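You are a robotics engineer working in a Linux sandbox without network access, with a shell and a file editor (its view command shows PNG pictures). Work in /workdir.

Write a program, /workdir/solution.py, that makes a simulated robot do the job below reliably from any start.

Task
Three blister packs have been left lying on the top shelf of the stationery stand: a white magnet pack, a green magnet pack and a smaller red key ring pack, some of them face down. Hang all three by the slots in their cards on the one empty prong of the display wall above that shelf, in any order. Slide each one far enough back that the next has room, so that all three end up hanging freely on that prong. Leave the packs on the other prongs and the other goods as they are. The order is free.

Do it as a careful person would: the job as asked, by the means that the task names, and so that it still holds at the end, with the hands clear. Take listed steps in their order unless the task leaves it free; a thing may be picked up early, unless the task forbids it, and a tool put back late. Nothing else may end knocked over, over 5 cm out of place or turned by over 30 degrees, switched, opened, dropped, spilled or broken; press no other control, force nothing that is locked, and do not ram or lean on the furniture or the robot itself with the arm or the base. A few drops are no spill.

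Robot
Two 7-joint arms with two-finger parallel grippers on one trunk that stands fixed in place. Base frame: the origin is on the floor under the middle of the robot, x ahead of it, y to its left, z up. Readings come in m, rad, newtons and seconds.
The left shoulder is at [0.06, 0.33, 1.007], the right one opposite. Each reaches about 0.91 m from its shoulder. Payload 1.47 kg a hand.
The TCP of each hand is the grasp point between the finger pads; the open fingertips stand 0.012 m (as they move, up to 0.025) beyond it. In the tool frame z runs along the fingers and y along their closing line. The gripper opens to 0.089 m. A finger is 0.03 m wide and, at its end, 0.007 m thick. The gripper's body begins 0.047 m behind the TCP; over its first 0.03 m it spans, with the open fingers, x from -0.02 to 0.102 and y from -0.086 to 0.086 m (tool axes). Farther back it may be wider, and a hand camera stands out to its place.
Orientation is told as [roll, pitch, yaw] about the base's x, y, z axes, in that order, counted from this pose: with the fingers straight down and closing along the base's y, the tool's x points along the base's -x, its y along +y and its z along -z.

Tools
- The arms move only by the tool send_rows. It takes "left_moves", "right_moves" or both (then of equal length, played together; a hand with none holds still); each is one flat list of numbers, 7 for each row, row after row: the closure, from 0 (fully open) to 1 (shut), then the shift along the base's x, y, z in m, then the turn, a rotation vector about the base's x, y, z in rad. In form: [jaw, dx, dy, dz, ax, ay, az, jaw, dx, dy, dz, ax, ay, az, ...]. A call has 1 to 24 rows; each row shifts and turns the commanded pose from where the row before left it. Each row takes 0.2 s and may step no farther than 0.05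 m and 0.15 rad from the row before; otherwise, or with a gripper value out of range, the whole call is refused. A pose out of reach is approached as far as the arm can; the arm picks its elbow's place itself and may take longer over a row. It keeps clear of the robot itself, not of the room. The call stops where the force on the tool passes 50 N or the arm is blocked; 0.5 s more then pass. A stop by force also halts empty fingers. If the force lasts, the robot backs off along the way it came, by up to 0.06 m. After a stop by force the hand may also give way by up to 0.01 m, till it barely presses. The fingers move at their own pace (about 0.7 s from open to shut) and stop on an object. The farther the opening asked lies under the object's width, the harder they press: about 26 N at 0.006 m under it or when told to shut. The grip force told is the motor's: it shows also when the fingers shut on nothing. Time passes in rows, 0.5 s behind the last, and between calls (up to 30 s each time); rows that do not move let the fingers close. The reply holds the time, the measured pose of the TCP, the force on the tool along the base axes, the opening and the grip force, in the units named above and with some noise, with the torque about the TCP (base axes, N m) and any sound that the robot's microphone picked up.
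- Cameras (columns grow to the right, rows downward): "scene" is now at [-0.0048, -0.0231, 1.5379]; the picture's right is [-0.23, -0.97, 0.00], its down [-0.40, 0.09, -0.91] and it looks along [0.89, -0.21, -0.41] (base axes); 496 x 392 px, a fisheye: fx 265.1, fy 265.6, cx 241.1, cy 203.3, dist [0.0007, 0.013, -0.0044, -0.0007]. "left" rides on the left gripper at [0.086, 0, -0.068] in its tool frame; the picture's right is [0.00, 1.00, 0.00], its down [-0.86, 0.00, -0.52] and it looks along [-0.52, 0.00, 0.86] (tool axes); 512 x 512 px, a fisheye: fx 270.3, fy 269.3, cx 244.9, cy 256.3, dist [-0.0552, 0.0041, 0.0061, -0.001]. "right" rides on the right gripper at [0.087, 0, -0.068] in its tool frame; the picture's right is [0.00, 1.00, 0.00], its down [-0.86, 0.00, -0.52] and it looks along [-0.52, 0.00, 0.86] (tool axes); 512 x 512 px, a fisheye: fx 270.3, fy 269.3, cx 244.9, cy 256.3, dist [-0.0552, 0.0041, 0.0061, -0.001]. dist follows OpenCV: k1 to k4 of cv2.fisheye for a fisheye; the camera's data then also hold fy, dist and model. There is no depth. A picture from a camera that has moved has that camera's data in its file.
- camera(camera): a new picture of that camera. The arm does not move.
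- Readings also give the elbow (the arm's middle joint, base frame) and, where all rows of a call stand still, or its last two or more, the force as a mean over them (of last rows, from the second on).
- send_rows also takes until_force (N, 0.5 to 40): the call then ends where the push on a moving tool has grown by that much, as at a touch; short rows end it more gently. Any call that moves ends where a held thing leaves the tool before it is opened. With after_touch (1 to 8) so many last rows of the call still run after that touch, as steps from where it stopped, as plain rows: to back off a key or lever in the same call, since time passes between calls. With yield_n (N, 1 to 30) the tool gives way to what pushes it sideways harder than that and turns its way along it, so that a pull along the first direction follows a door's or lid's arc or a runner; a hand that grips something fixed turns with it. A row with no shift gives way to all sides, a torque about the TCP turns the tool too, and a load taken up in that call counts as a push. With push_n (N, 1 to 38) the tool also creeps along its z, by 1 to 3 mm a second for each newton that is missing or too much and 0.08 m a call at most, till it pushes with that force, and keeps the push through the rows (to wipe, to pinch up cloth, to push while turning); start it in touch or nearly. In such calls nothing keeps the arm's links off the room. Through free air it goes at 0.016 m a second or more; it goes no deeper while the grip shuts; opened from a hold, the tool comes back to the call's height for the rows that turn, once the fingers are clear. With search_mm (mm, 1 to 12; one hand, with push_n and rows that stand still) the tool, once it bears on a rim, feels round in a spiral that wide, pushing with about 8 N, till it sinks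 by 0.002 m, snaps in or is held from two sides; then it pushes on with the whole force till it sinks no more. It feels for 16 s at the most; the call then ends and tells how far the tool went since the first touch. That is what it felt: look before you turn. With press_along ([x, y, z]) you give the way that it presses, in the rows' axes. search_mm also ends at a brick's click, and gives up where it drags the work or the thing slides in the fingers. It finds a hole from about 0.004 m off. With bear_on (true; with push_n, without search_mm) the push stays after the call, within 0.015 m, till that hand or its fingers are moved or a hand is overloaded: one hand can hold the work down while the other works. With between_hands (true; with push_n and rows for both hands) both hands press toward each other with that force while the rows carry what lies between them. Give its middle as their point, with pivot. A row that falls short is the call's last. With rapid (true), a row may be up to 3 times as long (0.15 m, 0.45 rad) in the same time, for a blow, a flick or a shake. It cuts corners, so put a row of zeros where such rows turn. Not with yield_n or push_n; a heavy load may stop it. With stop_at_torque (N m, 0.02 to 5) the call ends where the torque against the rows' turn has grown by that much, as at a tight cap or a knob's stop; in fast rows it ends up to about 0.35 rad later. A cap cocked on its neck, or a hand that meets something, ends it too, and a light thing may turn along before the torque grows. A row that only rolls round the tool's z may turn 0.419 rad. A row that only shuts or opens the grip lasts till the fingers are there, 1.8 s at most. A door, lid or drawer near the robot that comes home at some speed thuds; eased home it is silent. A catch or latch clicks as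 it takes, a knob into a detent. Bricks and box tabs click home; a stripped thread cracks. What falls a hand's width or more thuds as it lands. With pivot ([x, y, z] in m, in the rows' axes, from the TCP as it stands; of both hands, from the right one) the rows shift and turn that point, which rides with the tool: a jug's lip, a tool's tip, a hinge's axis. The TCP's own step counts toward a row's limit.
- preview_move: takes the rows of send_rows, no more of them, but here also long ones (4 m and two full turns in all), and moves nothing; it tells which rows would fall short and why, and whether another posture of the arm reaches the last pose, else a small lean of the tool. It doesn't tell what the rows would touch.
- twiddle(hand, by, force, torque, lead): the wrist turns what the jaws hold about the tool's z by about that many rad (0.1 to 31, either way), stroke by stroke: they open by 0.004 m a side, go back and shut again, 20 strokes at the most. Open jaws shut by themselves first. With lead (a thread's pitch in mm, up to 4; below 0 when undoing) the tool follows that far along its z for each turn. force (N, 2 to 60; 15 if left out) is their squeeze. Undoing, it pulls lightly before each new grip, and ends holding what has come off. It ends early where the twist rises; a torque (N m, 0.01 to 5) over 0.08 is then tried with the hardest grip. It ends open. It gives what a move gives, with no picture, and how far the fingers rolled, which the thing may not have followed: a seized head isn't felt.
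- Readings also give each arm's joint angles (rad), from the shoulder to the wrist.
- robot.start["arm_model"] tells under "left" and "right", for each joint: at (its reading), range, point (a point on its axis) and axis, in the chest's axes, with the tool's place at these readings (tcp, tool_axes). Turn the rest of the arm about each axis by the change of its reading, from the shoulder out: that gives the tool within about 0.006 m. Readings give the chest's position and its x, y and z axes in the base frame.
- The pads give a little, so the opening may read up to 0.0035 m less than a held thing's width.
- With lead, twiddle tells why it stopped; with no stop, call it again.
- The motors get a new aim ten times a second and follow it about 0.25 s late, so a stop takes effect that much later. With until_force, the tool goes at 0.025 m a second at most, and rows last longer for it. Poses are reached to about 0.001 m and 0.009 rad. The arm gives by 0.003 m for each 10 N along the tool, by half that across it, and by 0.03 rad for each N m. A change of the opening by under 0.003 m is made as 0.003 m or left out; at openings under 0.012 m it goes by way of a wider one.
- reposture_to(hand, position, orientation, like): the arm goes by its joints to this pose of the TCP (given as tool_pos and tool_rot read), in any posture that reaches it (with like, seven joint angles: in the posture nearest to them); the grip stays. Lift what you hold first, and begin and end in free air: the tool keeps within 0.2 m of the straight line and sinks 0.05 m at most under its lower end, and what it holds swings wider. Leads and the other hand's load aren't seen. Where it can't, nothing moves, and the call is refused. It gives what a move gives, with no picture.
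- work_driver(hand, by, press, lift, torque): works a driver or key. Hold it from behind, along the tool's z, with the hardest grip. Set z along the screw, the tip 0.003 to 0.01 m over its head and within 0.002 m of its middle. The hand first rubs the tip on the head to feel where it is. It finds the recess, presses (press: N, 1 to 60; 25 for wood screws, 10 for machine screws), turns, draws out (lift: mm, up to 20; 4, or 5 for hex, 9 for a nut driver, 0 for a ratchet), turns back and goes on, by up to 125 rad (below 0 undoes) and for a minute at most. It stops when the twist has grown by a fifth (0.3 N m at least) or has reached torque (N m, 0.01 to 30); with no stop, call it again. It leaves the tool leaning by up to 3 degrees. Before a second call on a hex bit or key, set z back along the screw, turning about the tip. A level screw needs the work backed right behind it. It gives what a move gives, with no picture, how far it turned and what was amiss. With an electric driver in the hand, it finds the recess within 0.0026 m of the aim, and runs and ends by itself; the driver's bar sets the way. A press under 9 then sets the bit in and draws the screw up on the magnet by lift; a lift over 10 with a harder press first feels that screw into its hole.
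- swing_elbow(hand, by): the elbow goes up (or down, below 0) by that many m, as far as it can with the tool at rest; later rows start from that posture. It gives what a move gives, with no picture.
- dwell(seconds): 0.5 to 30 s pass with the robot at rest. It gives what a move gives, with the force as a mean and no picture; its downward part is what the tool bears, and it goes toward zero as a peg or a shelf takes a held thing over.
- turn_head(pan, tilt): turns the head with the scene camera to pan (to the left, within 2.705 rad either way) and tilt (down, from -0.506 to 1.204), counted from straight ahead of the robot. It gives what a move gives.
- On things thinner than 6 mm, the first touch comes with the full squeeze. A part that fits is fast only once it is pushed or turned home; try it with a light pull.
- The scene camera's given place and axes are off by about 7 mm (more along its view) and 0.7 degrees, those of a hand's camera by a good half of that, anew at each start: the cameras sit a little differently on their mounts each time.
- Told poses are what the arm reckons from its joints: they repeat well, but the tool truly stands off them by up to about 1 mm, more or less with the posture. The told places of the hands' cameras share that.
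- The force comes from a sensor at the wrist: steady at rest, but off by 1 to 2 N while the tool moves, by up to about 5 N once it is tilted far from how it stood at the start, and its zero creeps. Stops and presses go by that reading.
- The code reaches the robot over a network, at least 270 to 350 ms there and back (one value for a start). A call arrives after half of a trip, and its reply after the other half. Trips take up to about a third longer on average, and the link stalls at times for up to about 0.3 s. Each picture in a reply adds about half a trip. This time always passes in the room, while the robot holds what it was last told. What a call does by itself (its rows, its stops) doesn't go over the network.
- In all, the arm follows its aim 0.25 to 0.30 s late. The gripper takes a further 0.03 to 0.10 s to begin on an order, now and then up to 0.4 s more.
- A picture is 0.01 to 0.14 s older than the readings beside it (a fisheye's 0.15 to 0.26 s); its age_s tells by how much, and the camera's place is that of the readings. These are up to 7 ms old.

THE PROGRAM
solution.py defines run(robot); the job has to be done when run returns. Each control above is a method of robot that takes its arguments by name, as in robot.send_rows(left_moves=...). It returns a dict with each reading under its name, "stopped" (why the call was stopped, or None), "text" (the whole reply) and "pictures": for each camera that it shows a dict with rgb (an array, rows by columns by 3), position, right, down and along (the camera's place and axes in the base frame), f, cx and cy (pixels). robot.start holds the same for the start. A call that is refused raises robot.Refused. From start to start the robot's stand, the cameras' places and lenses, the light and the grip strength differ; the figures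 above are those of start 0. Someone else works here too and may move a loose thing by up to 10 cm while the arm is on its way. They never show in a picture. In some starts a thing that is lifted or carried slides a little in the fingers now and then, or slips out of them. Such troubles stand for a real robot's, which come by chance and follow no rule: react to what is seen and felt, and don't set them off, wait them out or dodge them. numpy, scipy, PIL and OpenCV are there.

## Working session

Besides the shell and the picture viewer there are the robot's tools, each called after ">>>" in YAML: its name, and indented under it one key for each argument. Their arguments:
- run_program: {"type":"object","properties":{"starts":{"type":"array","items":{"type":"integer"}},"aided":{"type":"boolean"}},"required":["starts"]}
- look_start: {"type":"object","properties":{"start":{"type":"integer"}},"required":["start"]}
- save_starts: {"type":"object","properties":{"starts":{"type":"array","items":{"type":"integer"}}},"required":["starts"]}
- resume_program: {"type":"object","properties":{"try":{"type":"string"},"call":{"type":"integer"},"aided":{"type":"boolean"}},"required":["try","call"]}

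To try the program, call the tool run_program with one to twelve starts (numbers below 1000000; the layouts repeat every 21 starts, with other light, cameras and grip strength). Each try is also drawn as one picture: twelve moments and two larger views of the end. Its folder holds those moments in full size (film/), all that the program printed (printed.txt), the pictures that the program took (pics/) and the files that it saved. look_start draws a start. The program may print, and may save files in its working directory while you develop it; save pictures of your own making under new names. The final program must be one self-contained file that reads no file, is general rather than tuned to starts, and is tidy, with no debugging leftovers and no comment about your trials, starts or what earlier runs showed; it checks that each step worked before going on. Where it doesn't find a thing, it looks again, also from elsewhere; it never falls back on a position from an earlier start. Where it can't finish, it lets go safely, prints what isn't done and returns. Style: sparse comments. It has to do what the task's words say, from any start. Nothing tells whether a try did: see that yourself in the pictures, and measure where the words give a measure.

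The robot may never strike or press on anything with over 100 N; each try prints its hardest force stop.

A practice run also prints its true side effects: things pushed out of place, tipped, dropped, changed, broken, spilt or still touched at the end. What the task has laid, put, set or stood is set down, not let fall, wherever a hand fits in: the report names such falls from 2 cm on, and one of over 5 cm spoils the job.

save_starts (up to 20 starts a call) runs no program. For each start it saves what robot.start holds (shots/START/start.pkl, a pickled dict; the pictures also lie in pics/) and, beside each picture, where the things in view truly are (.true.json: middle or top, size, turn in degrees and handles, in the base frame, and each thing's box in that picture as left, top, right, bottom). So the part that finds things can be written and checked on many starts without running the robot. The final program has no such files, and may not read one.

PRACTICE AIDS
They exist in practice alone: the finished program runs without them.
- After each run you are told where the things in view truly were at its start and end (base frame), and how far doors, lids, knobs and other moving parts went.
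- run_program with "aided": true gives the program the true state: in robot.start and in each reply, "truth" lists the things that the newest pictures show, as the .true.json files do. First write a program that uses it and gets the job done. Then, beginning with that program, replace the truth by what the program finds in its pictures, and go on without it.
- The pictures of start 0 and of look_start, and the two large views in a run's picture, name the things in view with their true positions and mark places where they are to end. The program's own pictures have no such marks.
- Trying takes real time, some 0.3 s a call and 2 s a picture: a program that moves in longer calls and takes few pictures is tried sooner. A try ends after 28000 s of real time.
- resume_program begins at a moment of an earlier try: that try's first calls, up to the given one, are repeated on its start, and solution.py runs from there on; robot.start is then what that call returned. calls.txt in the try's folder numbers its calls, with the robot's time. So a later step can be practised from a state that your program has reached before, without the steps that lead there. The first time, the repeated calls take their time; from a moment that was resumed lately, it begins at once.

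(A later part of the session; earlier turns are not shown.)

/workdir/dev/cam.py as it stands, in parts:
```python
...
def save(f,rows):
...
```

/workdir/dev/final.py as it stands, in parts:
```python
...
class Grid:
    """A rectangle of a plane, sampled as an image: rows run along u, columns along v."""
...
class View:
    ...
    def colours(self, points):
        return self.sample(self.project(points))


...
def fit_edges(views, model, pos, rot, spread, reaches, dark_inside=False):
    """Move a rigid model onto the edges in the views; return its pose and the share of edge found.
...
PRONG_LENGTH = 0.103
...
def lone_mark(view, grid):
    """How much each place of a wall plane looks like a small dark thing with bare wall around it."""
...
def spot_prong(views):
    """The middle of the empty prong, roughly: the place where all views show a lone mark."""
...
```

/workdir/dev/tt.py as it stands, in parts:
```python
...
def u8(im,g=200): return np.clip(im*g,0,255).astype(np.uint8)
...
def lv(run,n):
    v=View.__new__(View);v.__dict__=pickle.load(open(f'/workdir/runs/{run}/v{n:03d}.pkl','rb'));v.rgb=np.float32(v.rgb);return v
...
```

>>> run_program:
  starts: [12,14,0]

```text
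start 12: the program ran to its end; ended at 26 s after 19 calls; force stops 0; side effects: none; picture: runs/012_start12/film.png
truly, at the start (base frame, m): magnet pack middle [0.56, 0.28, 0.785], turned 180.0 degrees; empty shop hook top [0.67, 0.05, 1.24], turned -90.0 degrees; magnet pack middle [0.53, -0.058, 0.785], turned 180.0 degrees; key ring pack middle [0.53, -0.218, 0.785], turned 180.0 degrees; eraser pack middle [0.649, -0.113, 1.402], turned -90.0 degrees; twine pack middle [0.649, 0.212, 1.402], turned -90.0 degrees; key tag pack middle [0.649, -0.113, 1.162], turned -90.0 degrees; padlock pack middle [0.649, 0.05, 1.402], turned -90.0 degrees; twine pack middle [0.648, -0.275, 1.402], turned -90.0 degrees; binder clip pack middle [0.649, 0.212, 1.162], turned -90.0 degrees; padlock pack middle [0.679, 0.05, 1.402], turned -90.0 degrees; binder clip pack middle [0.648, -0.275, 1.162], turned -90.0 degrees; binder clip pack middle [0.679, 0.212, 1.162], turned -90.0 degrees; eraser pack middle [0.649, 0.375, 1.402], turned -90.0 degrees; binder clip pack middle [0.678, -0.275, 1.162], turned -90.0 degrees
truly, at the end (base frame, m): magnet pack middle [0.56, 0.28, 0.785], turned 180.0 degrees; empty shop hook top [0.67, 0.05, 1.24], turned -90.0 degrees; magnet pack middle [0.53, -0.058, 0.785], turned 180.0 degrees; key ring pack middle [0.53, -0.218, 0.785], turned 180.0 degrees; padlock pack middle [0.649, 0.05, 1.402], turned -90.0 degrees; twine pack middle [0.649, 0.212, 1.402], turned -90.0 degrees; padlock pack middle [0.679, 0.05, 1.402], turned -90.0 degrees; eraser pack middle [0.649, -0.113, 1.402], turned -90.0 degrees; magnet pack middle [0.648, -0.438, 1.162], turned -90.0 degrees; binder clip pack middle [0.648, -0.275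, 1.162], turned -90.0 degrees; binder clip pack middle [0.678, -0.275, 1.162], turned -90.0 degrees; padlock pack middle [0.648, -0.438, 1.402], turned -90.0 degrees; twine pack middle [0.648, -0.275, 1.402], turned -90.0 degrees; binder clip pack middle [0.649, 0.212, 1.162], turned -90.0 degrees; eraser pack middle [0.649, 0.375, 1.402], turned -90.0 degrees; key tag pack middle [0.648, -0.6, 1.162], turned -90.0 degrees

start 14: the program ran to its end; ended at 26 s after 19 calls; force stops 0; side effects: none; picture: runs/012_start14/film.png
truly, at the start (base frame, m): magnet pack middle [0.61, 0.23, 0.785], turned 180.0 degrees; empty shop hook top [0.72, 0.0, 1.24], turned -90.0 degrees; magnet pack middle [0.58, -0.108, 0.785], turned 180.0 degrees; key ring pack middle [0.58, -0.268, 0.785], turned 180.0 degrees; twine pack middle [0.699, 0.162, 1.402], turned -90.0 degrees; padlock pack middle [0.699, 0.0, 1.402], turned -90.0 degrees; eraser pack middle [0.699, -0.163, 1.402], turned -90.0 degrees; binder clip pack middle [0.699, 0.162, 1.162], turned -90.0 degrees; key tag pack middle [0.699, -0.163, 1.162], turned -90.0 degrees
truly, at the end (base frame, m): magnet pack middle [0.61, 0.23, 0.785], turned 180.0 degrees; empty shop hook top [0.72, 0.0, 1.24], turned -90.0 degrees; magnet pack middle [0.58, -0.108, 0.785], turned 180.0 degrees; key ring pack middle [0.58, -0.268, 0.785], turned 180.0 degrees; padlock pack middle [0.699, 0.0, 1.402], turned -90.0 degrees; twine pack middle [0.699, 0.162, 1.402], turned -90.0 degrees; padlock pack middle [0.729, 0.0, 1.402], turned -90.0 degrees; binder clip pack middle [0.698, -0.325, 1.162], turned -90.0 degrees; eraser pack middle [0.699, -0.163, 1.402], turned -90.0 degrees; eraser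 pack middle [0.699, 0.325, 1.402], turned -90.0 degrees; magnet pack middle [0.698, -0.488, 1.162], turned -90.0 degrees; binder clip pack middle [0.728, -0.325, 1.162], turned -90.0 degrees; binder clip pack middle [0.699, 0.162, 1.162], turned -90.0 degrees; twine pack middle [0.698, -0.325, 1.402], turned -90.0 degrees; key tag pack middle [0.699, -0.163, 1.162], turned -90.0 degrees

start 0: the program ran to its end; ended at 25 s after 19 calls; force stops 0; side effects: none; picture: runs/012_start0/film.png
truly, at the start (base frame, m): magnet pack middle [0.56, 0.23, 0.785], turned 180.0 degrees; empty shop hook top [0.67, 0.0, 1.24], turned -90.0 degrees; magnet pack middle [0.53, -0.108, 0.785], turned 180.0 degrees; key ring pack middle [0.53, -0.268, 0.785], turned 180.0 degrees; twine pack middle [0.649, 0.162, 1.402], turned -90.0 degrees; padlock pack middle [0.649, 0.0, 1.402], turned -90.0 degrees; eraser pack middle [0.649, -0.163, 1.402], turned -90.0 degrees; binder clip pack middle [0.649, 0.162, 1.162], turned -90.0 degrees; padlock pack middle [0.679, 0.0, 1.402], turned -90.0 degrees; key tag pack middle [0.649, -0.163, 1.162], turned -90.0 degrees; binder clip pack middle [0.679, 0.162, 1.162], turned -90.0 degrees; twine pack middle [0.648, -0.325, 1.402], turned -90.0 degrees; eraser pack middle [0.649, 0.325, 1.402], turned -90.0 degrees; binder clip pack middle [0.648, -0.325, 1.162], turned -90.0 degrees; key tag pack middle [0.649, 0.325, 1.162], turned -90.0 degrees
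truly, at the end (base frame, m): magnet pack middle [0.56, 0.23, 0.785], turned 180.0 degrees; empty shop hook top [0.67, 0.0, 1.24], turned -90.0 degrees; magnet pack middle [0.53, -0.108, 0.785], turned 180.0 degrees; key ring pack middle [0.53, -0.268, 0.785], turned 180.0 degrees; padlock pack middle [0.649, 0.0, 1.402], turned -90.0 degrees; twine pack middle [0.649, 0.162, 1.402], turned -90.0 degrees; padlock pack middle [0.679, 0.0, 1.402], turned -90.0 degrees; binder clip pack middle [0.648, -0.325, 1.162], turned -90.0 degrees; eraser pack middle [0.649, -0.163, 1.402], turned -90.0 degrees; magnet pack middle [0.648, -0.488, 1.162], turned -90.0 degrees; eraser pack middle [0.649, 0.325, 1.402], turned -90.0 degrees; binder clip pack middle [0.678, -0.325, 1.162], turned -90.0 degrees; binder clip pack middle [0.649, 0.162, 1.162], turned -90.0 degrees; twine pack middle [0.648, -0.325, 1.402], turned -90.0 degrees; key tag pack middle [0.649, -0.163, 1.162], turned -90.0 degrees; padlock pack middle [0.648, -0.488, 1.402], turned -90.0 degrees
```

```bash
cd /workdir/dev; cat > t9.py <<'E'
from tt import *
rows=[]
for s,tip in ((12,[.617,.05,1.24]),(14,[.667,0,1.24]),(0,[.617,0,1.24])):
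    run=f'012_start{s}';print([l.strip() for l in open(f'../runs/{run}/log.txt') if 'mount' in l])
    for n in (3,5,7,9):
        V=[lv(run,n),lv(run,n+1)];m=spot_prong(V)
        if m is None: print(s,n,None);continue
        G=Grid(m[0]*X, np.c_[Z, Y, -X], (0.85, 1.6), (-0.5, 0.5), 0.004);sc=np.min([lone_mark(v,G) for v in V],0)
        far=np.linalg.norm(G.points-m,axis=-1)>.06
        t,a,su=fit_edges(V,prong_outline,m-.6*PRONG_LENGTH*X,np.eye(3),(0.02, 0.01, 0.01, 0, 0, 0.02),(12, 12, 8, 5, 3, 2), True)
        print(s,n,np.round((m-tip)*1000),round(sc.max(),3),round(sc[far].max(),3),np.round((t-tip)*1000,1),round(su,2))
        if n==3: rows.append([u8(V[0].colours(G.points))[::-1],u8(V[1].colours(G.points))[::-1],u8(sc,8000)[::-1]])
cam.save('/tmp/a.png',rows)
E
python t9.py
```

```text
['mount [0.2, 1.1, 2.0]', 'mount [-7.2, -0.7, 1.7]']
12 3 [78. -6.  2.] 0.075 0.003 [22.3 -1.2 -1.6] 0.67
12 5 [ -57.  174. -390.] 0.031 0.001 [-121.3  176.1 -395.7] 1.0
12 7 [-117.  -50. -390.] 0.049 0.0 [-164.3  -48.8 -386.9] 0.21
12 9 [ -57.  162. -382.] 0.066 0.002 [-121.9  165.4 -383.3] 0.92
['mount [-5.3, -3.0, 2.6]', 'mount [1.3, -2.7, 2.5]']
14 3 [148.  -4. -22.] 0.087 0.001 [ 84.3  -4.3 -27. ] 0.27
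14 5 [  73.  496. -174.] 0.024 0.002 [   7.1  498.8 -171.5] 0.14
14 7 [118.   8. -10.] 0.046 0.0 [69.6  3.3 -3.9] 0.84
14 9 [ -47.  172. -390.] 0.088 0.002 [-122.2  172.9 -386.8] 0.92
['mount [-0.9, 0.9, 6.8]', 'mount [2.4, -1.2, -4.4]']
0 3 [123.   0. -14.] 0.1 0.002 [ 61.6  -3.1 -15.8] 0.2
0 5 [  63.  496. -174.] 0.032 0.002 [   7.   494.7 -174. ] 0.17
0 7 [-117.  -36. -390.] 0.036 0.0 [-179.5  -36.9 -393.1] 0.23
0 9 [ -42.  172. -390.] 0.098 0.002 [-118.3  170.7 -385.4] 1.0
```

View /tmp/a.png

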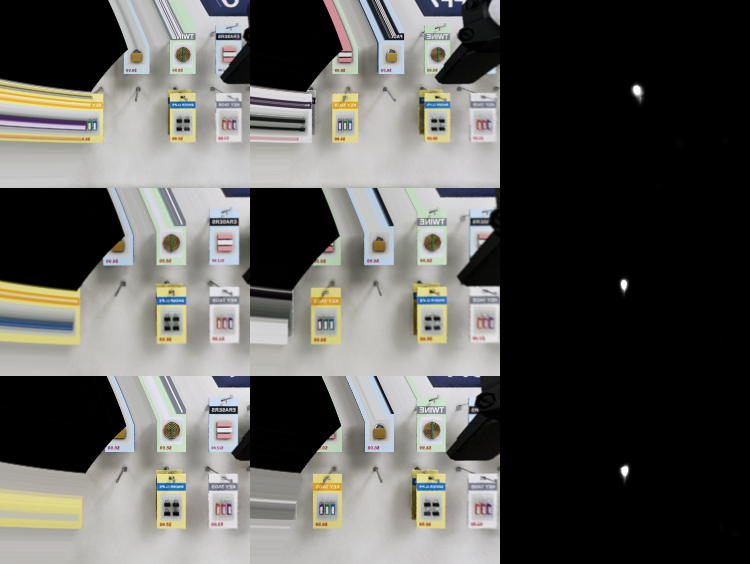

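```bash
cd /workdir/dev; ls; wc -l p*.py; cat p0.py p1.py p2.py
```

```text
base.py
cam.py
crop.py
dbg.py
e1.py
e2.py
e3.py
e4.py
e5.py
e6.py
e7.py
e8.py
final.py
kin.py
mk.sh
mont.py
p0.py
p1.py
p2.py
p3.py
p4.py
p5.py
path.py
t.py
t2.py
t3.py
t4.py
t5.py
t6.py
t7.py
t8.py
t9.py
tt.py
x1.py
   18 p0.py
  148 p1.py
   61 p2.py
  158 p3.py
  133 p4.py
  474 p5.py
   21 path.py
 1013 total
"""Hang the three loose blister packs on the empty prong of the display wall.

Each pack is slid by its blister till its lower end overhangs the shelf, pinched there by
the right hand, turned face out and threaded over the prong's tip while the left hand's
camera watches. Lengths are in m, angles in rad, forces in N.
"""
from dataclasses import dataclass, replace

import cv2
import numpy as np
from scipy import ndimage
from scipy.spatial.transform import Rotation

X, Y, Z = np.eye(3)


class Trouble(Exception):
    """A step did not work out."""


# ---------------------------------------------------------------- geometry and pictures

def unit(v):
    return np.asarray(v, float) / np.linalg.norm(v, axis=-1, keepdims=True)


def spin(vector):
    return Rotation.from_rotvec(vector).as_matrix()


def turn_between(a, b):
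    return Rotation.from_matrix(b @ a.T).as_rotvec()


def wrap(angle):
    return (angle + np.pi) % (2 * np.pi) - np.pi


def frame(z, x):
    z = unit(z)
    y = unit(np.cross(z, x))
    return np.c_[np.cross(y, z), y, z]


def blur(image, sigma):
    return cv2.GaussianBlur(np.float32(image), (0, 0), sigma)


class Grid:
    """A rectangle of a plane, sampled as an image: rows run along u, columns along v."""

    def __init__(self, origin, axes, u_range, v_range, step):
        self.origin, self.axes, self.step = np.asarray(origin, float), axes, step
        self.u, self.v = np.arange(*u_range, step), np.arange(*v_range, step)
        self.uv = np.stack(np.meshgrid(self.u, self.v, indexing="ij"), -1)
        self.points = self.place(self.uv)

    def place(self, uv):
        return self.origin + uv @ self.axes[:, :2].T

    def read(self, image, uv):
        index = np.rint((uv - self.uv[0, 0]) / self.step).astype(int)
        return image[index[..., 0].clip(0, len(self.u) - 1), index[..., 1].clip(0, len(self.v) - 1)]


class View:
    """A fisheye picture, balanced so that the white stand reads about (1, 1, 1)."""

    def __init__(self, picture, stand=np.eye(3), shift=0.0):
        self.eye = np.asarray(picture["position"]) @ stand + shift
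        self.axes = stand.T @ np.c_[picture["right"], picture["down"], picture["along"]]
        self.focal = np.array([picture["f"], picture["fy"]])
        self.middle = np.array([picture["cx"], picture["cy"]])
        self.dist = picture["dist"]
        rgb = np.float32(picture["rgb"])
        some = rgb[::4, ::4].reshape(-1, 3)
        pale = some[(np.ptp(some, axis=1) < 0.2 * some.max(1)) & (some.min(1) > 40)]
        white = np.median(pale[pale.sum(1) >= np.median(pale.sum(1))], 0) if len(pale) else 200
        self.rgb = np.float32(rgb / white)

    def project(self, points):
        q = (points - self.eye) @ self.axes
        radius = np.hypot(q[..., 0], q[..., 1]) + 1e-12
        angle = np.arctan2(radius, q[..., 2])
        bent = angle * np.polyval([*self.dist[::-1], 1], np.minimum(angle, 1.4) ** 2)
        return self.middle + self.focal * q[..., :2] * (bent / radius)[..., None]

    def shows(self, points):
        pixels = self.project(points)
        inside = ((pixels > 3) & (pixels < np.array(self.rgb.shape[1::-1]) - 4)).all(-1)
        return inside & (np.linalg.norm(pixels - self.middle, axis=-1) < 0.98 * self.focal[0])

    def sample(self, pixels):
        maps = np.float32(pixels).reshape(len(pixels), -1, 2)
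        found = cv2.remap(self.rgb, maps, None, cv2.INTER_LINEAR, borderMode=cv2.BORDER_REPLICATE)
        return found.reshape(*pixels.shape[:-1], 3)

    def colours(self, points):
        return self.sample(self.project(points))


def find_edges(view, lines, reach, dark_inside):
    """Search across short pieces of the lines (start, end, a point inside) for an edge."""
    middles, tangents, inners, owners = [], [], [], []
    for owner, (start, end, inner) in enumerate(lines):
        count = int(np.clip(np.linalg.norm(view.project(start) - view.project(end)) / 10, 1, 14))
        for share in (np.arange(count) + 0.5) / count:
            middles.append(start + share * (end - start))
            tangents.append((end - start) / count)
            inners.append(inner)
            owners.append(owner)
    shown = view.shows(np.array(middles))
    middles, tangents, inners, owners = (np.array(a)[shown] for a in (middles, tangents, inners, owners))
    if not shown.any():
        return middles, np.zeros((0, 2)), np.zeros((0, 2)), np.zeros(0), owners
    pixels = view.project(middles)
    along = view.project(middles + tangents / 2) - view.project(middles - tangents / 2)
    out = unit(along[:, ::-1] * [1, -1] + 1e-9)
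    inward = view.project(middles + 0.001 * unit(inners - middles)) - pixels
    out *= -np.sign((inward * out).sum(1, keepdims=True) + 1e-12)
    offsets = np.arange(-reach - 2, reach + 2.01, 0.5)
    comb = (pixels[:, None, None] + offsets[:, None, None] * out[:, None, None]
            + np.linspace(-0.35, 0.35, 7)[:, None] * along[:, None, None])
    slope = 2 * ndimage.gaussian_filter1d(view.sample(comb).mean(2), 1.5, axis=1, order=1, mode="nearest")
    strength = slope.mean(2).clip(0) if dark_inside else np.sqrt((slope ** 2).mean(2))
    peaks = (strength[:, 1:-1] > strength[:, :-2]) & (strength[:, 1:-1] >= strength[:, 2:])
    best = np.argmax(peaks * strength[:, 1:-1] * np.exp(-(offsets[1:-1] / reach) ** 2), 1) + 1
    rows = np.arange(len(best))
    before, peak, after = (strength[rows, best + k] for k in (-1, 0, 1))
    fine = np.clip(0.25 * (after - before) / (2 * peak - before - after + 1e-9), -0.5, 0.5)
    trust = np.clip(peak / 0.012 - 0.5, 0, 1) * peaks[rows, best - 1]
    return middles, out, pixels + out * (offsets[best] + fine)[:, None], trust, owners


def fit_edges(views, model, pos, rot, spread, reaches, dark_inside=False):
    """Move a rigid model onto the edges in the views; return its pose and the share of edge found.

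    model(eye) gives the lines seen from eye, both in the model's own frame. spread tells how far
    the first guess may be off along and about the model's axes.
    """
    spread, x = np.asarray(spread, float), np.zeros(6)

    def pose(x):
        return pos + rot @ (x * spread)[:3], rot @ spin((x * spread)[3:])

    def misses(x):
        p, r = pose(x)
        return np.concatenate([((view.project(p + own @ r.T) - target) * out).sum(1)
                               for view, own, out, target, _ in found])

    for reach in reaches:
        p, r = pose(x)
        found = []
        for view in views:
            lines = p + np.array(model((view.eye - p) @ r)) @ r.T
            points, out, target, trust, _ = find_edges(view, lines, reach, dark_inside)
            found.append((view, (points - p) @ r, out, target, trust))
        trust = np.concatenate([f[-1] for f in found])
        if len(trust) < 4:
            return pos, rot, 0.0
        for _ in range(4):
            miss = misses(x)
            slopes = np.array([(misses(x + 1e-3 * e) - miss) / 1e-3 for e in np.eye(6)]).T
            weights = trust / (1 + (miss / (0.25 * reach)) ** 2) ** 2 / (0.3 * reach) ** 2
            x = x - np.linalg.solve(slopes.T * weights @ slopes + np.eye(6), slopes.T * weights @ miss + x)
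    return *pose(x), float(np.mean(trust * (np.abs(misses(x)) < 1.3)))


# ---------------------------------------------------------------- the hand and the prong

# Outline of the open fingers as the hand camera sees it: start, end and a point inside.
FINGER = np.array([
    [(-0.0110, 0.0445, 0.0107), (0.0120, 0.0445, 0.0107), (0.0, 0.0445, -0.005)],
    [(-0.0145, 0.0445, 0.0080), (-0.0145, 0.0445, -0.018), (0.0, 0.0445, -0.005)],
    [(0.0150, 0.0480, 0.0106), (0.0150, 0.0520, 0.0106), (0.015, 0.050, 0.0)],
    [(0.0150, 0.0520, 0.0090), (0.0150, 0.0520, -0.001), (0.015, 0.048, 0.004)],
    [(0.0150, 0.0530, -0.007), (0.0150, 0.0530, -0.022), (0.015, 0.048, -0.015)]])
FINGERS = np.r_[FINGER, FINGER * [1, -1, 1]]

# The prong's frame lies at the front of its tip, level with the top of its bar.
PRONG_LENGTH = 0.103
PRONG_BAR = np.array([(0.012, -0.003, -0.003), (0.085, 0.003, 0.0)])
PRONG_TIP = np.array([(0.0, -0.003, -0.003), (0.003, 0.003, 0.006)])


def box_outline(box, eye):
    """The edges of a box that bound it as seen from eye."""
    facing = np.array([eye < box[0], eye > box[1]])
    lines = []
    for axis in range(3):
        a, b = (axis + 1) % 3, (axis + 2) % 3
        for i, j in ((0, 0), (0, 1), (1, 0), (1, 1)):
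            if facing[i, a] != facing[j, b]:
                ends = box.copy()
                ends[:, a], ends[:, b] = box[i, a], box[j, b]
                lines.append((*ends, box.mean(0)))
    return lines


def prong_outline(eye):
    bar = [line for line in box_outline(PRONG_BAR, eye) if line[0][0] != line[1][0]]
    tip = [line for line in box_outline(PRONG_TIP, eye) if line[0][0] == line[1][0] == 0]
    return bar + tip


def lone_mark(view, grid):
    """How much each place of a wall plane looks like a small dark thing with bare wall around it."""
    rgb = blur(view.colours(grid.points), 0.7)
    grey = rgb.mean(2)
    wall = cv2.morphologyEx(grey, cv2.MORPH_CLOSE, np.ones((9, 9), np.uint8))
    mark = blur(np.clip(1 - grey / (wall + 1e-3) - 0.1, 0, 0.3), 3)
    busy = np.sqrt(sum(slope ** 2 for slope in np.gradient(rgb, axis=(0, 1))).mean(2)) > 0.035
    busy |= (grey < 0.3) | (np.ptp(rgb, axis=2) > 0.2) | ~view.shows(grid.points)
    z, y = np.mgrid[-0.12:0.1201:grid.step, -0.07:0.0701:grid.step]
    around = np.float32((z < 0.03) & ((z < -0.06) | (np.abs(y) > 0.045)))
    return mark * np.exp(-cv2.filter2D(np.float32(busy), -1, around / around.sum()) / 0.02)


def spot_prong(views):
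    """The middle of the empty prong, roughly: the place where all views show a lone mark."""
    best = 0.0, None
    for x in np.arange(0.5, 0.9, 0.015):
        grid = Grid(x * X, np.c_[Z, Y, -X], (0.85, 1.6), (-0.5, 0.5), 0.004)
        score = np.min([lone_mark(view, grid) for view in views], 0)
        if score.max() > best[0]:
            best = score.max(), grid.points.reshape(-1, 3)[score.argmax()]
    return best[1] if best[0] > 0.008 else None
```

```bash
cd /workdir/dev; cat p3.py p4.py
```

```text
# ---------------------------------------------------------------- the packs

SLOT_TO_TOP = 0.0125
SLOT = (0.011, 0.018)
CARD = 0.003
BACK_BLISTER, FRONT_BLISTER = 0.0025, 0.0055


@dataclass(frozen=True)
class Kind:
    """A product. Its frame lies mid slot on the face in view: x to the top, z out of that face."""
    name: str
    colour: str
    length: float
    width: float
    blister: tuple
    blister_at: float
    overhang: float
    band: tuple

    @property
    def bottom(self):
        return SLOT_TO_TOP - self.length

    def outline(self, eye, face_up):
        card = np.array([(self.bottom, -self.width / 2, -CARD), (SLOT_TO_TOP, self.width / 2, 0)])
        lines = [line for line in box_outline(card, eye) if line[0][2] == line[1][2]]
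        half = self.width / 2 - 0.003
        return lines + [((x, -half, 0), (x, half, 0), card.mean(0)) for x in self.band if face_up]

    def likeness(self, rgb):
        red, green, blue = np.moveaxis(rgb + 0.02, -1, 0)
        if self.colour == "green":
            return np.clip((1 - np.maximum(red, blue) / green - 0.04) / 0.08, 0, 1) * (green > 0.4)
        if self.colour == "red":
            return np.clip((1 - np.maximum(green, blue) / red - 0.33) / 0.15, 0, 1) * (red > 0.2)
        return np.clip((rgb.min(-1) - 0.45) / 0.45, 0, 1) * np.clip(2 - np.ptp(rgb, axis=-1) / 0.08, 0, 1)


KINDS = (
    Kind("green magnet pack", "green", 0.17, 0.09, (0.0605, 0.058), -0.090, 0.045, (-0.0145, -0.0393)),
    Kind("white magnet pack", "white", 0.17, 0.09, (0.0605, 0.058), -0.090, 0.045, (-0.0145, -0.0393)),
    Kind("red key ring pack", "red", 0.11, 0.065, (0.044, 0.042), -0.054, 0.028, ()))


@dataclass
class Pack:
    kind: Kind
    pos: np.ndarray
    rot: np.ndarray
    face_up: bool
    support: float

    @property
    def yaw(self):
        return np.arctan2(self.rot[1, 0], self.rot[0, 0])

    @property
    def blister(self):
        return self.pos + self.kind.blister_at * self.rot[:, 0]

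    def covers(self, places, margin):
        """Which places (x, y) of the shelf lie under the card."""
        x, y = np.moveaxis((places - self.pos[:2]) @ self.rot[:2, :2], -1, 0)
        return (x < SLOT_TO_TOP + margin) & (x > self.kind.bottom - margin) & (np.abs(y) < self.kind.width / 2 + margin)


def lattice(xs, ys):
    return np.array([(x, y) for x in xs for y in ys], float)


def match_card(view, grid, kind, angles, spots=None, band=()):
    """The best (score, position, rotation) of a card in the grid's plane, by outline, colour and slot."""
    rgb = view.colours(grid.points)
    shown = ndimage.binary_erosion(view.shows(grid.points), iterations=2)
    like = kind.likeness(blur(rgb, 0.7)) * shown
    slopes = np.stack(np.gradient(blur(rgb, 1), axis=(0, 1)), -1)
    tensor = np.einsum("ijca,ijcb->ijab", slopes, slopes) / 3
    size = np.sqrt(tensor[..., 0, 0] + tensor[..., 1, 1])
    heading = np.arctan2(2 * tensor[..., 0, 1], tensor[..., 0, 0] - tensor[..., 1, 1])
    strength = shown * size / (size + 0.02)
    edge = blur(np.stack([strength * np.cos(heading), strength * np.sin(heading)], -1), 1)
    if spots is None:
        holes = blur(cv2.morphologyEx(np.float32(like), cv2.MORPH_BLACKHAT, np.ones((9, 9), np.uint8)), 1.5)
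        peaks = (holes > 0.15) & (holes == ndimage.maximum_filter(holes, 5))
        spots = grid.uv[ndimage.binary_dilation(peaks, iterations=2)]
    if not len(spots):
        return []

    half = kind.width / 2
    across, along = np.linspace(-0.8, 0.8, 7) * half, np.linspace(kind.bottom + 0.008, 0.005, 12)
    ends, sides = lattice((SLOT_TO_TOP, kind.bottom, *band), across), lattice(along, (-half, half))
    inside = np.r_[lattice((0.007, -0.007), (-0.8 * half, -0.018, 0.018, 0.8 * half)),
                   lattice(along[:8], (0.005 - half, half - 0.005))]
    outside = np.r_[lattice((SLOT_TO_TOP + 0.005, kind.bottom - 0.005), across[::2]),
                    lattice(along[::2], (-half - 0.005, half + 0.005))]
    hole, rim = lattice((-0.002, 0.002), (-0.005, 0.005)), lattice((-0.009, 0.009), (-0.005, 0.005))

    def score(angle):
        def mean(image, points):
            return grid.read(image, spots[:, None] + points @ spin(angle * Z)[:2, :2].T).mean(1)

        aligned = (mean(edge, ends) - mean(edge, sides)) @ [np.cos(2 * angle), np.sin(2 * angle)]
        return (aligned + 0.6 * mean(like, inside) - 0.2 * mean(like, outside)
                + 0.4 * (mean(like, rim) - mean(like, hole)))

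    scores, best = np.array([score(angle) for angle in angles]), []
    for _ in range(2):
        a, s = np.unravel_index(scores.argmax(), scores.shape)
        best.append((scores[a, s], grid.place(spots[s]), grid.axes @ spin(angles[a] * Z)))
        near = np.linalg.norm(spots - spots[s], axis=1) < 0.012
        scores[np.ix_(np.abs(wrap(angles - angles[a])) < 0.3, near)] = -1
    return best


def shows_front(view, kind, pos, rot):
    """The back of a card is plain; its front has a title and the goods."""
    spots = lattice(np.linspace(-0.016, kind.blister_at - 0.01, 24), np.linspace(-0.3, 0.3, 12) * kind.width)
    points = pos + spots @ rot[:, :2].T
    rgb = view.colours(points)[view.shows(points)]
    return len(rgb) > 20 and np.percentile(np.abs(rgb - np.median(rgb, 0)).max(1), 75) > 0.13


def fit_pack(views, kind, pos, rot, face_up, tilt):
    distance = min(np.linalg.norm(view.eye - pos) for view in views)
    coarse = max(0.006 * views[0].focal[0] / distance, 4)
    spread = (0.005, 0.005, 0.003 + 0.1 * tilt, tilt, tilt, 0.05)
    pos, rot, support = fit_edges(views, lambda eye: kind.outline(eye, face_up), pos, rot, spread,
                                  (coarse, coarse, 0.6 * coarse, 3, 2))
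    return Pack(kind, pos, rot, face_up, support)


def search_pack(views, kind, grid):
    """Find a pack anywhere in the grid's plane; return its score and the pack, or (0, None)."""
    best = 0.0, None
    for view in views:
        for score, pos, rot in match_card(view, grid, kind, np.radians(np.arange(0, 360, 4))):
            if score > 0.8:
                pack = fit_pack(views, kind, pos, rot, shows_front(view, kind, pos, rot), 0.08)
                if pack.support > 0.5 and score + pack.support > best[0]:
                    best = score + pack.support, pack
    return best


def track_pack(view, pack, radius, swing, tilt=0.02):
    """Find a pack again near where it is expected."""
    kind, margin = pack.kind, radius + 0.2 * swing + 0.015
    grid = Grid(pack.pos, pack.rot, (kind.bottom - margin, SLOT_TO_TOP + margin),
                (-kind.width / 2 - margin, kind.width / 2 + margin), 0.002)
    spots = grid.uv[np.linalg.norm(grid.uv, axis=-1) <= radius]
    angles = np.linspace(-swing, swing, 2 * int(swing / 0.04) + 1)
    _, pos, rot = match_card(view, grid, kind, angles, spots, kind.band if pack.face_up else ())[0]
    found = fit_pack([view], kind, pos, rot, pack.face_up, tilt)
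    if found.support < 0.45:
        raise Trouble(f"the {kind.name} is not where it should be")
    return found


# ---------------------------------------------------------------- the arms

OPEN = 0.089
TOOL_ZERO = np.diag([-1.0, 1.0, -1.0])
CAMERA = np.array([0.0865, 0.0, -0.068])
DOWN_POSTURE = (0.6, 0.0, -0.2, 2.2, 0.0, 1.1, -1.2)
LEVEL_POSTURE = (1.3, 0.5, 0.0, 2.6, -1.8, 1.55)


def tip_reach(gap):
    """How far the fingertips stand beyond the TCP."""
    return np.interp(gap, (0, 0.02, 0.041, 0.057, 0.065, 0.075, 0.089),
                     (0.0243, 0.0252, 0.0238, 0.0213, 0.0198, 0.0172, 0.0122))


def down(azimuth, lean=0.0):
    """Fingers down, leaning toward the wall, with the camera toward the azimuth."""
    return spin(-lean * Y) @ frame(-Z, (np.cos(azimuth), np.sin(azimuth), 0))


class Hand:
    """One arm. Its poses are told in the stand's axes: x toward the wall, z up."""

    def __init__(self, robot, side):
        self.robot, self.side, self.reply = robot, side, robot.start
        self.sign = 1 if side == "left" else -1
        self.inward = -self.sign * np.pi / 2
        self.stand, self.mount, self.gap = np.eye(3), np.zeros(3), OPEN
        self.commanded = self.measured()

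    def measured(self):
        turn = Rotation.from_euler("xyz", self.reply[self.side + "_tool_rot"]).as_matrix()
        return np.array(self.reply[self.side + "_tool_pos"]), turn @ TOOL_ZERO

    @property
    def pose(self):
        return tuple(self.stand.T @ part for part in self.measured())

    @property
    def aim(self):
        return tuple(self.stand.T @ part for part in self.commanded)

    @property
    def width(self):
        return self.reply[self.side + "_width"]

    @property
    def force(self):
        return np.array(self.reply[self.side + "_wrist_force"]) @ self.stand

    def follow(self, poses, step=0.04, feel=None, **options):
        """Go through the poses. With feel, stop at a touch of that force and return False."""
        pos, rot = self.commanded
        rows = []
        for target in poses:
            next_pos, next_rot = (self.stand @ part for part in target)
            move = np.r_[next_pos - pos, turn_between(rot, next_rot)]
            count = int(max(np.linalg.norm(move[:3]) / step, np.linalg.norm(move[3:]) / 0.14)) + 1
            rows += [[1 - self.gap / OPEN, *(move / count)]] * count
            pos, rot = next_pos, next_rot
        if feel:
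            options["until_force"] = feel
        for first in range(0, len(rows), 24):
            options[self.side + "_moves"] = np.ravel(rows[first:first + 24]).tolist()
            self.reply = self.robot.send_rows(**options)
            if self.reply["stopped"]:
                self.commanded = self.measured()
                if feel:
                    return False
                raise Trouble(f"{self.side} arm: {self.reply['stopped']}")
        self.commanded = pos, rot
        actual = self.measured()
        if np.linalg.norm(actual[0] - pos) > 0.012 or np.linalg.norm(turn_between(actual[1], rot)) > 0.08:
            self.commanded = actual
            raise Trouble(f"the {self.side} arm fell short of its aim")
        return True

    def go(self, pos, rot=None, **options):
        return self.follow([(np.asarray(pos, float), self.aim[1] if rot is None else rot)], **options)

    def shift(self, by, **options):
        return self.go(self.aim[0] + by, **options)

    def grip(self, gap):
        self.gap = gap
        self.shift(np.zeros(3))

    def over(self, pos, azimuth, lean=0.0):
        """Go to a pose with the fingers down, turning the way that the wrist's range allows."""
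        start, rot = self.aim
        now = np.arctan2(rot[1, 0], rot[0, 0])
        if now * self.sign > 2.9:
            now -= 2 * np.pi * self.sign
        halfway = [((start + pos) / 2, down((now + azimuth) / 2))] if abs(now - azimuth) > 2 else []
        self.follow(halfway + [(np.asarray(pos, float), down(azimuth, lean))])

    def wrist_turn(self, pos, azimuth):
        """About how far the last joint is from its middle, with the fingers down."""
        return azimuth - np.arctan2(pos[1] - 0.33 * self.sign, pos[0] - 0.06)

    def reposture(self, pos, rot, like):
        pos, rot = self.stand @ pos, self.stand @ rot
        angles = Rotation.from_matrix(rot @ TOOL_ZERO).as_euler("xyz")
        self.reply = self.robot.reposture_to(hand=self.side, position=pos.tolist(),
                                             orientation=angles.tolist(), like=list(like))
        self.commanded = self.measured() if self.reply["stopped"] else (pos, rot)
        if self.reply["stopped"]:
            raise Trouble(f"{self.side} arm: {self.reply['stopped']}")

    def look(self):
        picture = self.robot.camera(camera=self.side)["pictures"][self.side]
        return View(picture, self.stand, self.pose[1] @ self.mount)

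    def look_from(self, eye, lean):
        self.over(eye - down(self.inward, lean) @ CAMERA, self.inward, lean)
        return self.look()

    def calibrate(self):
        """Correct the camera's place by where it sees the open fingers."""
        best = 0.0, self.mount
        for attempt in range(4):
            if attempt:
                self.over(self.aim[0] + (0, 0.05 * self.sign, -0.03), self.inward * (2 - attempt % 2 * 0.5))
            pos, rot = self.pose
            seen, _, support = fit_edges([self.look()], lambda eye: FINGERS, pos, rot,
                                         (0.006, 0.006, 0.006, 0, 0, 0), (20, 14, 9, 5, 3, 2), True)
            if support > best[0]:
                best = support, (pos - seen) @ rot
            if support > 0.8:
                break
        self.mount = best[1]
```

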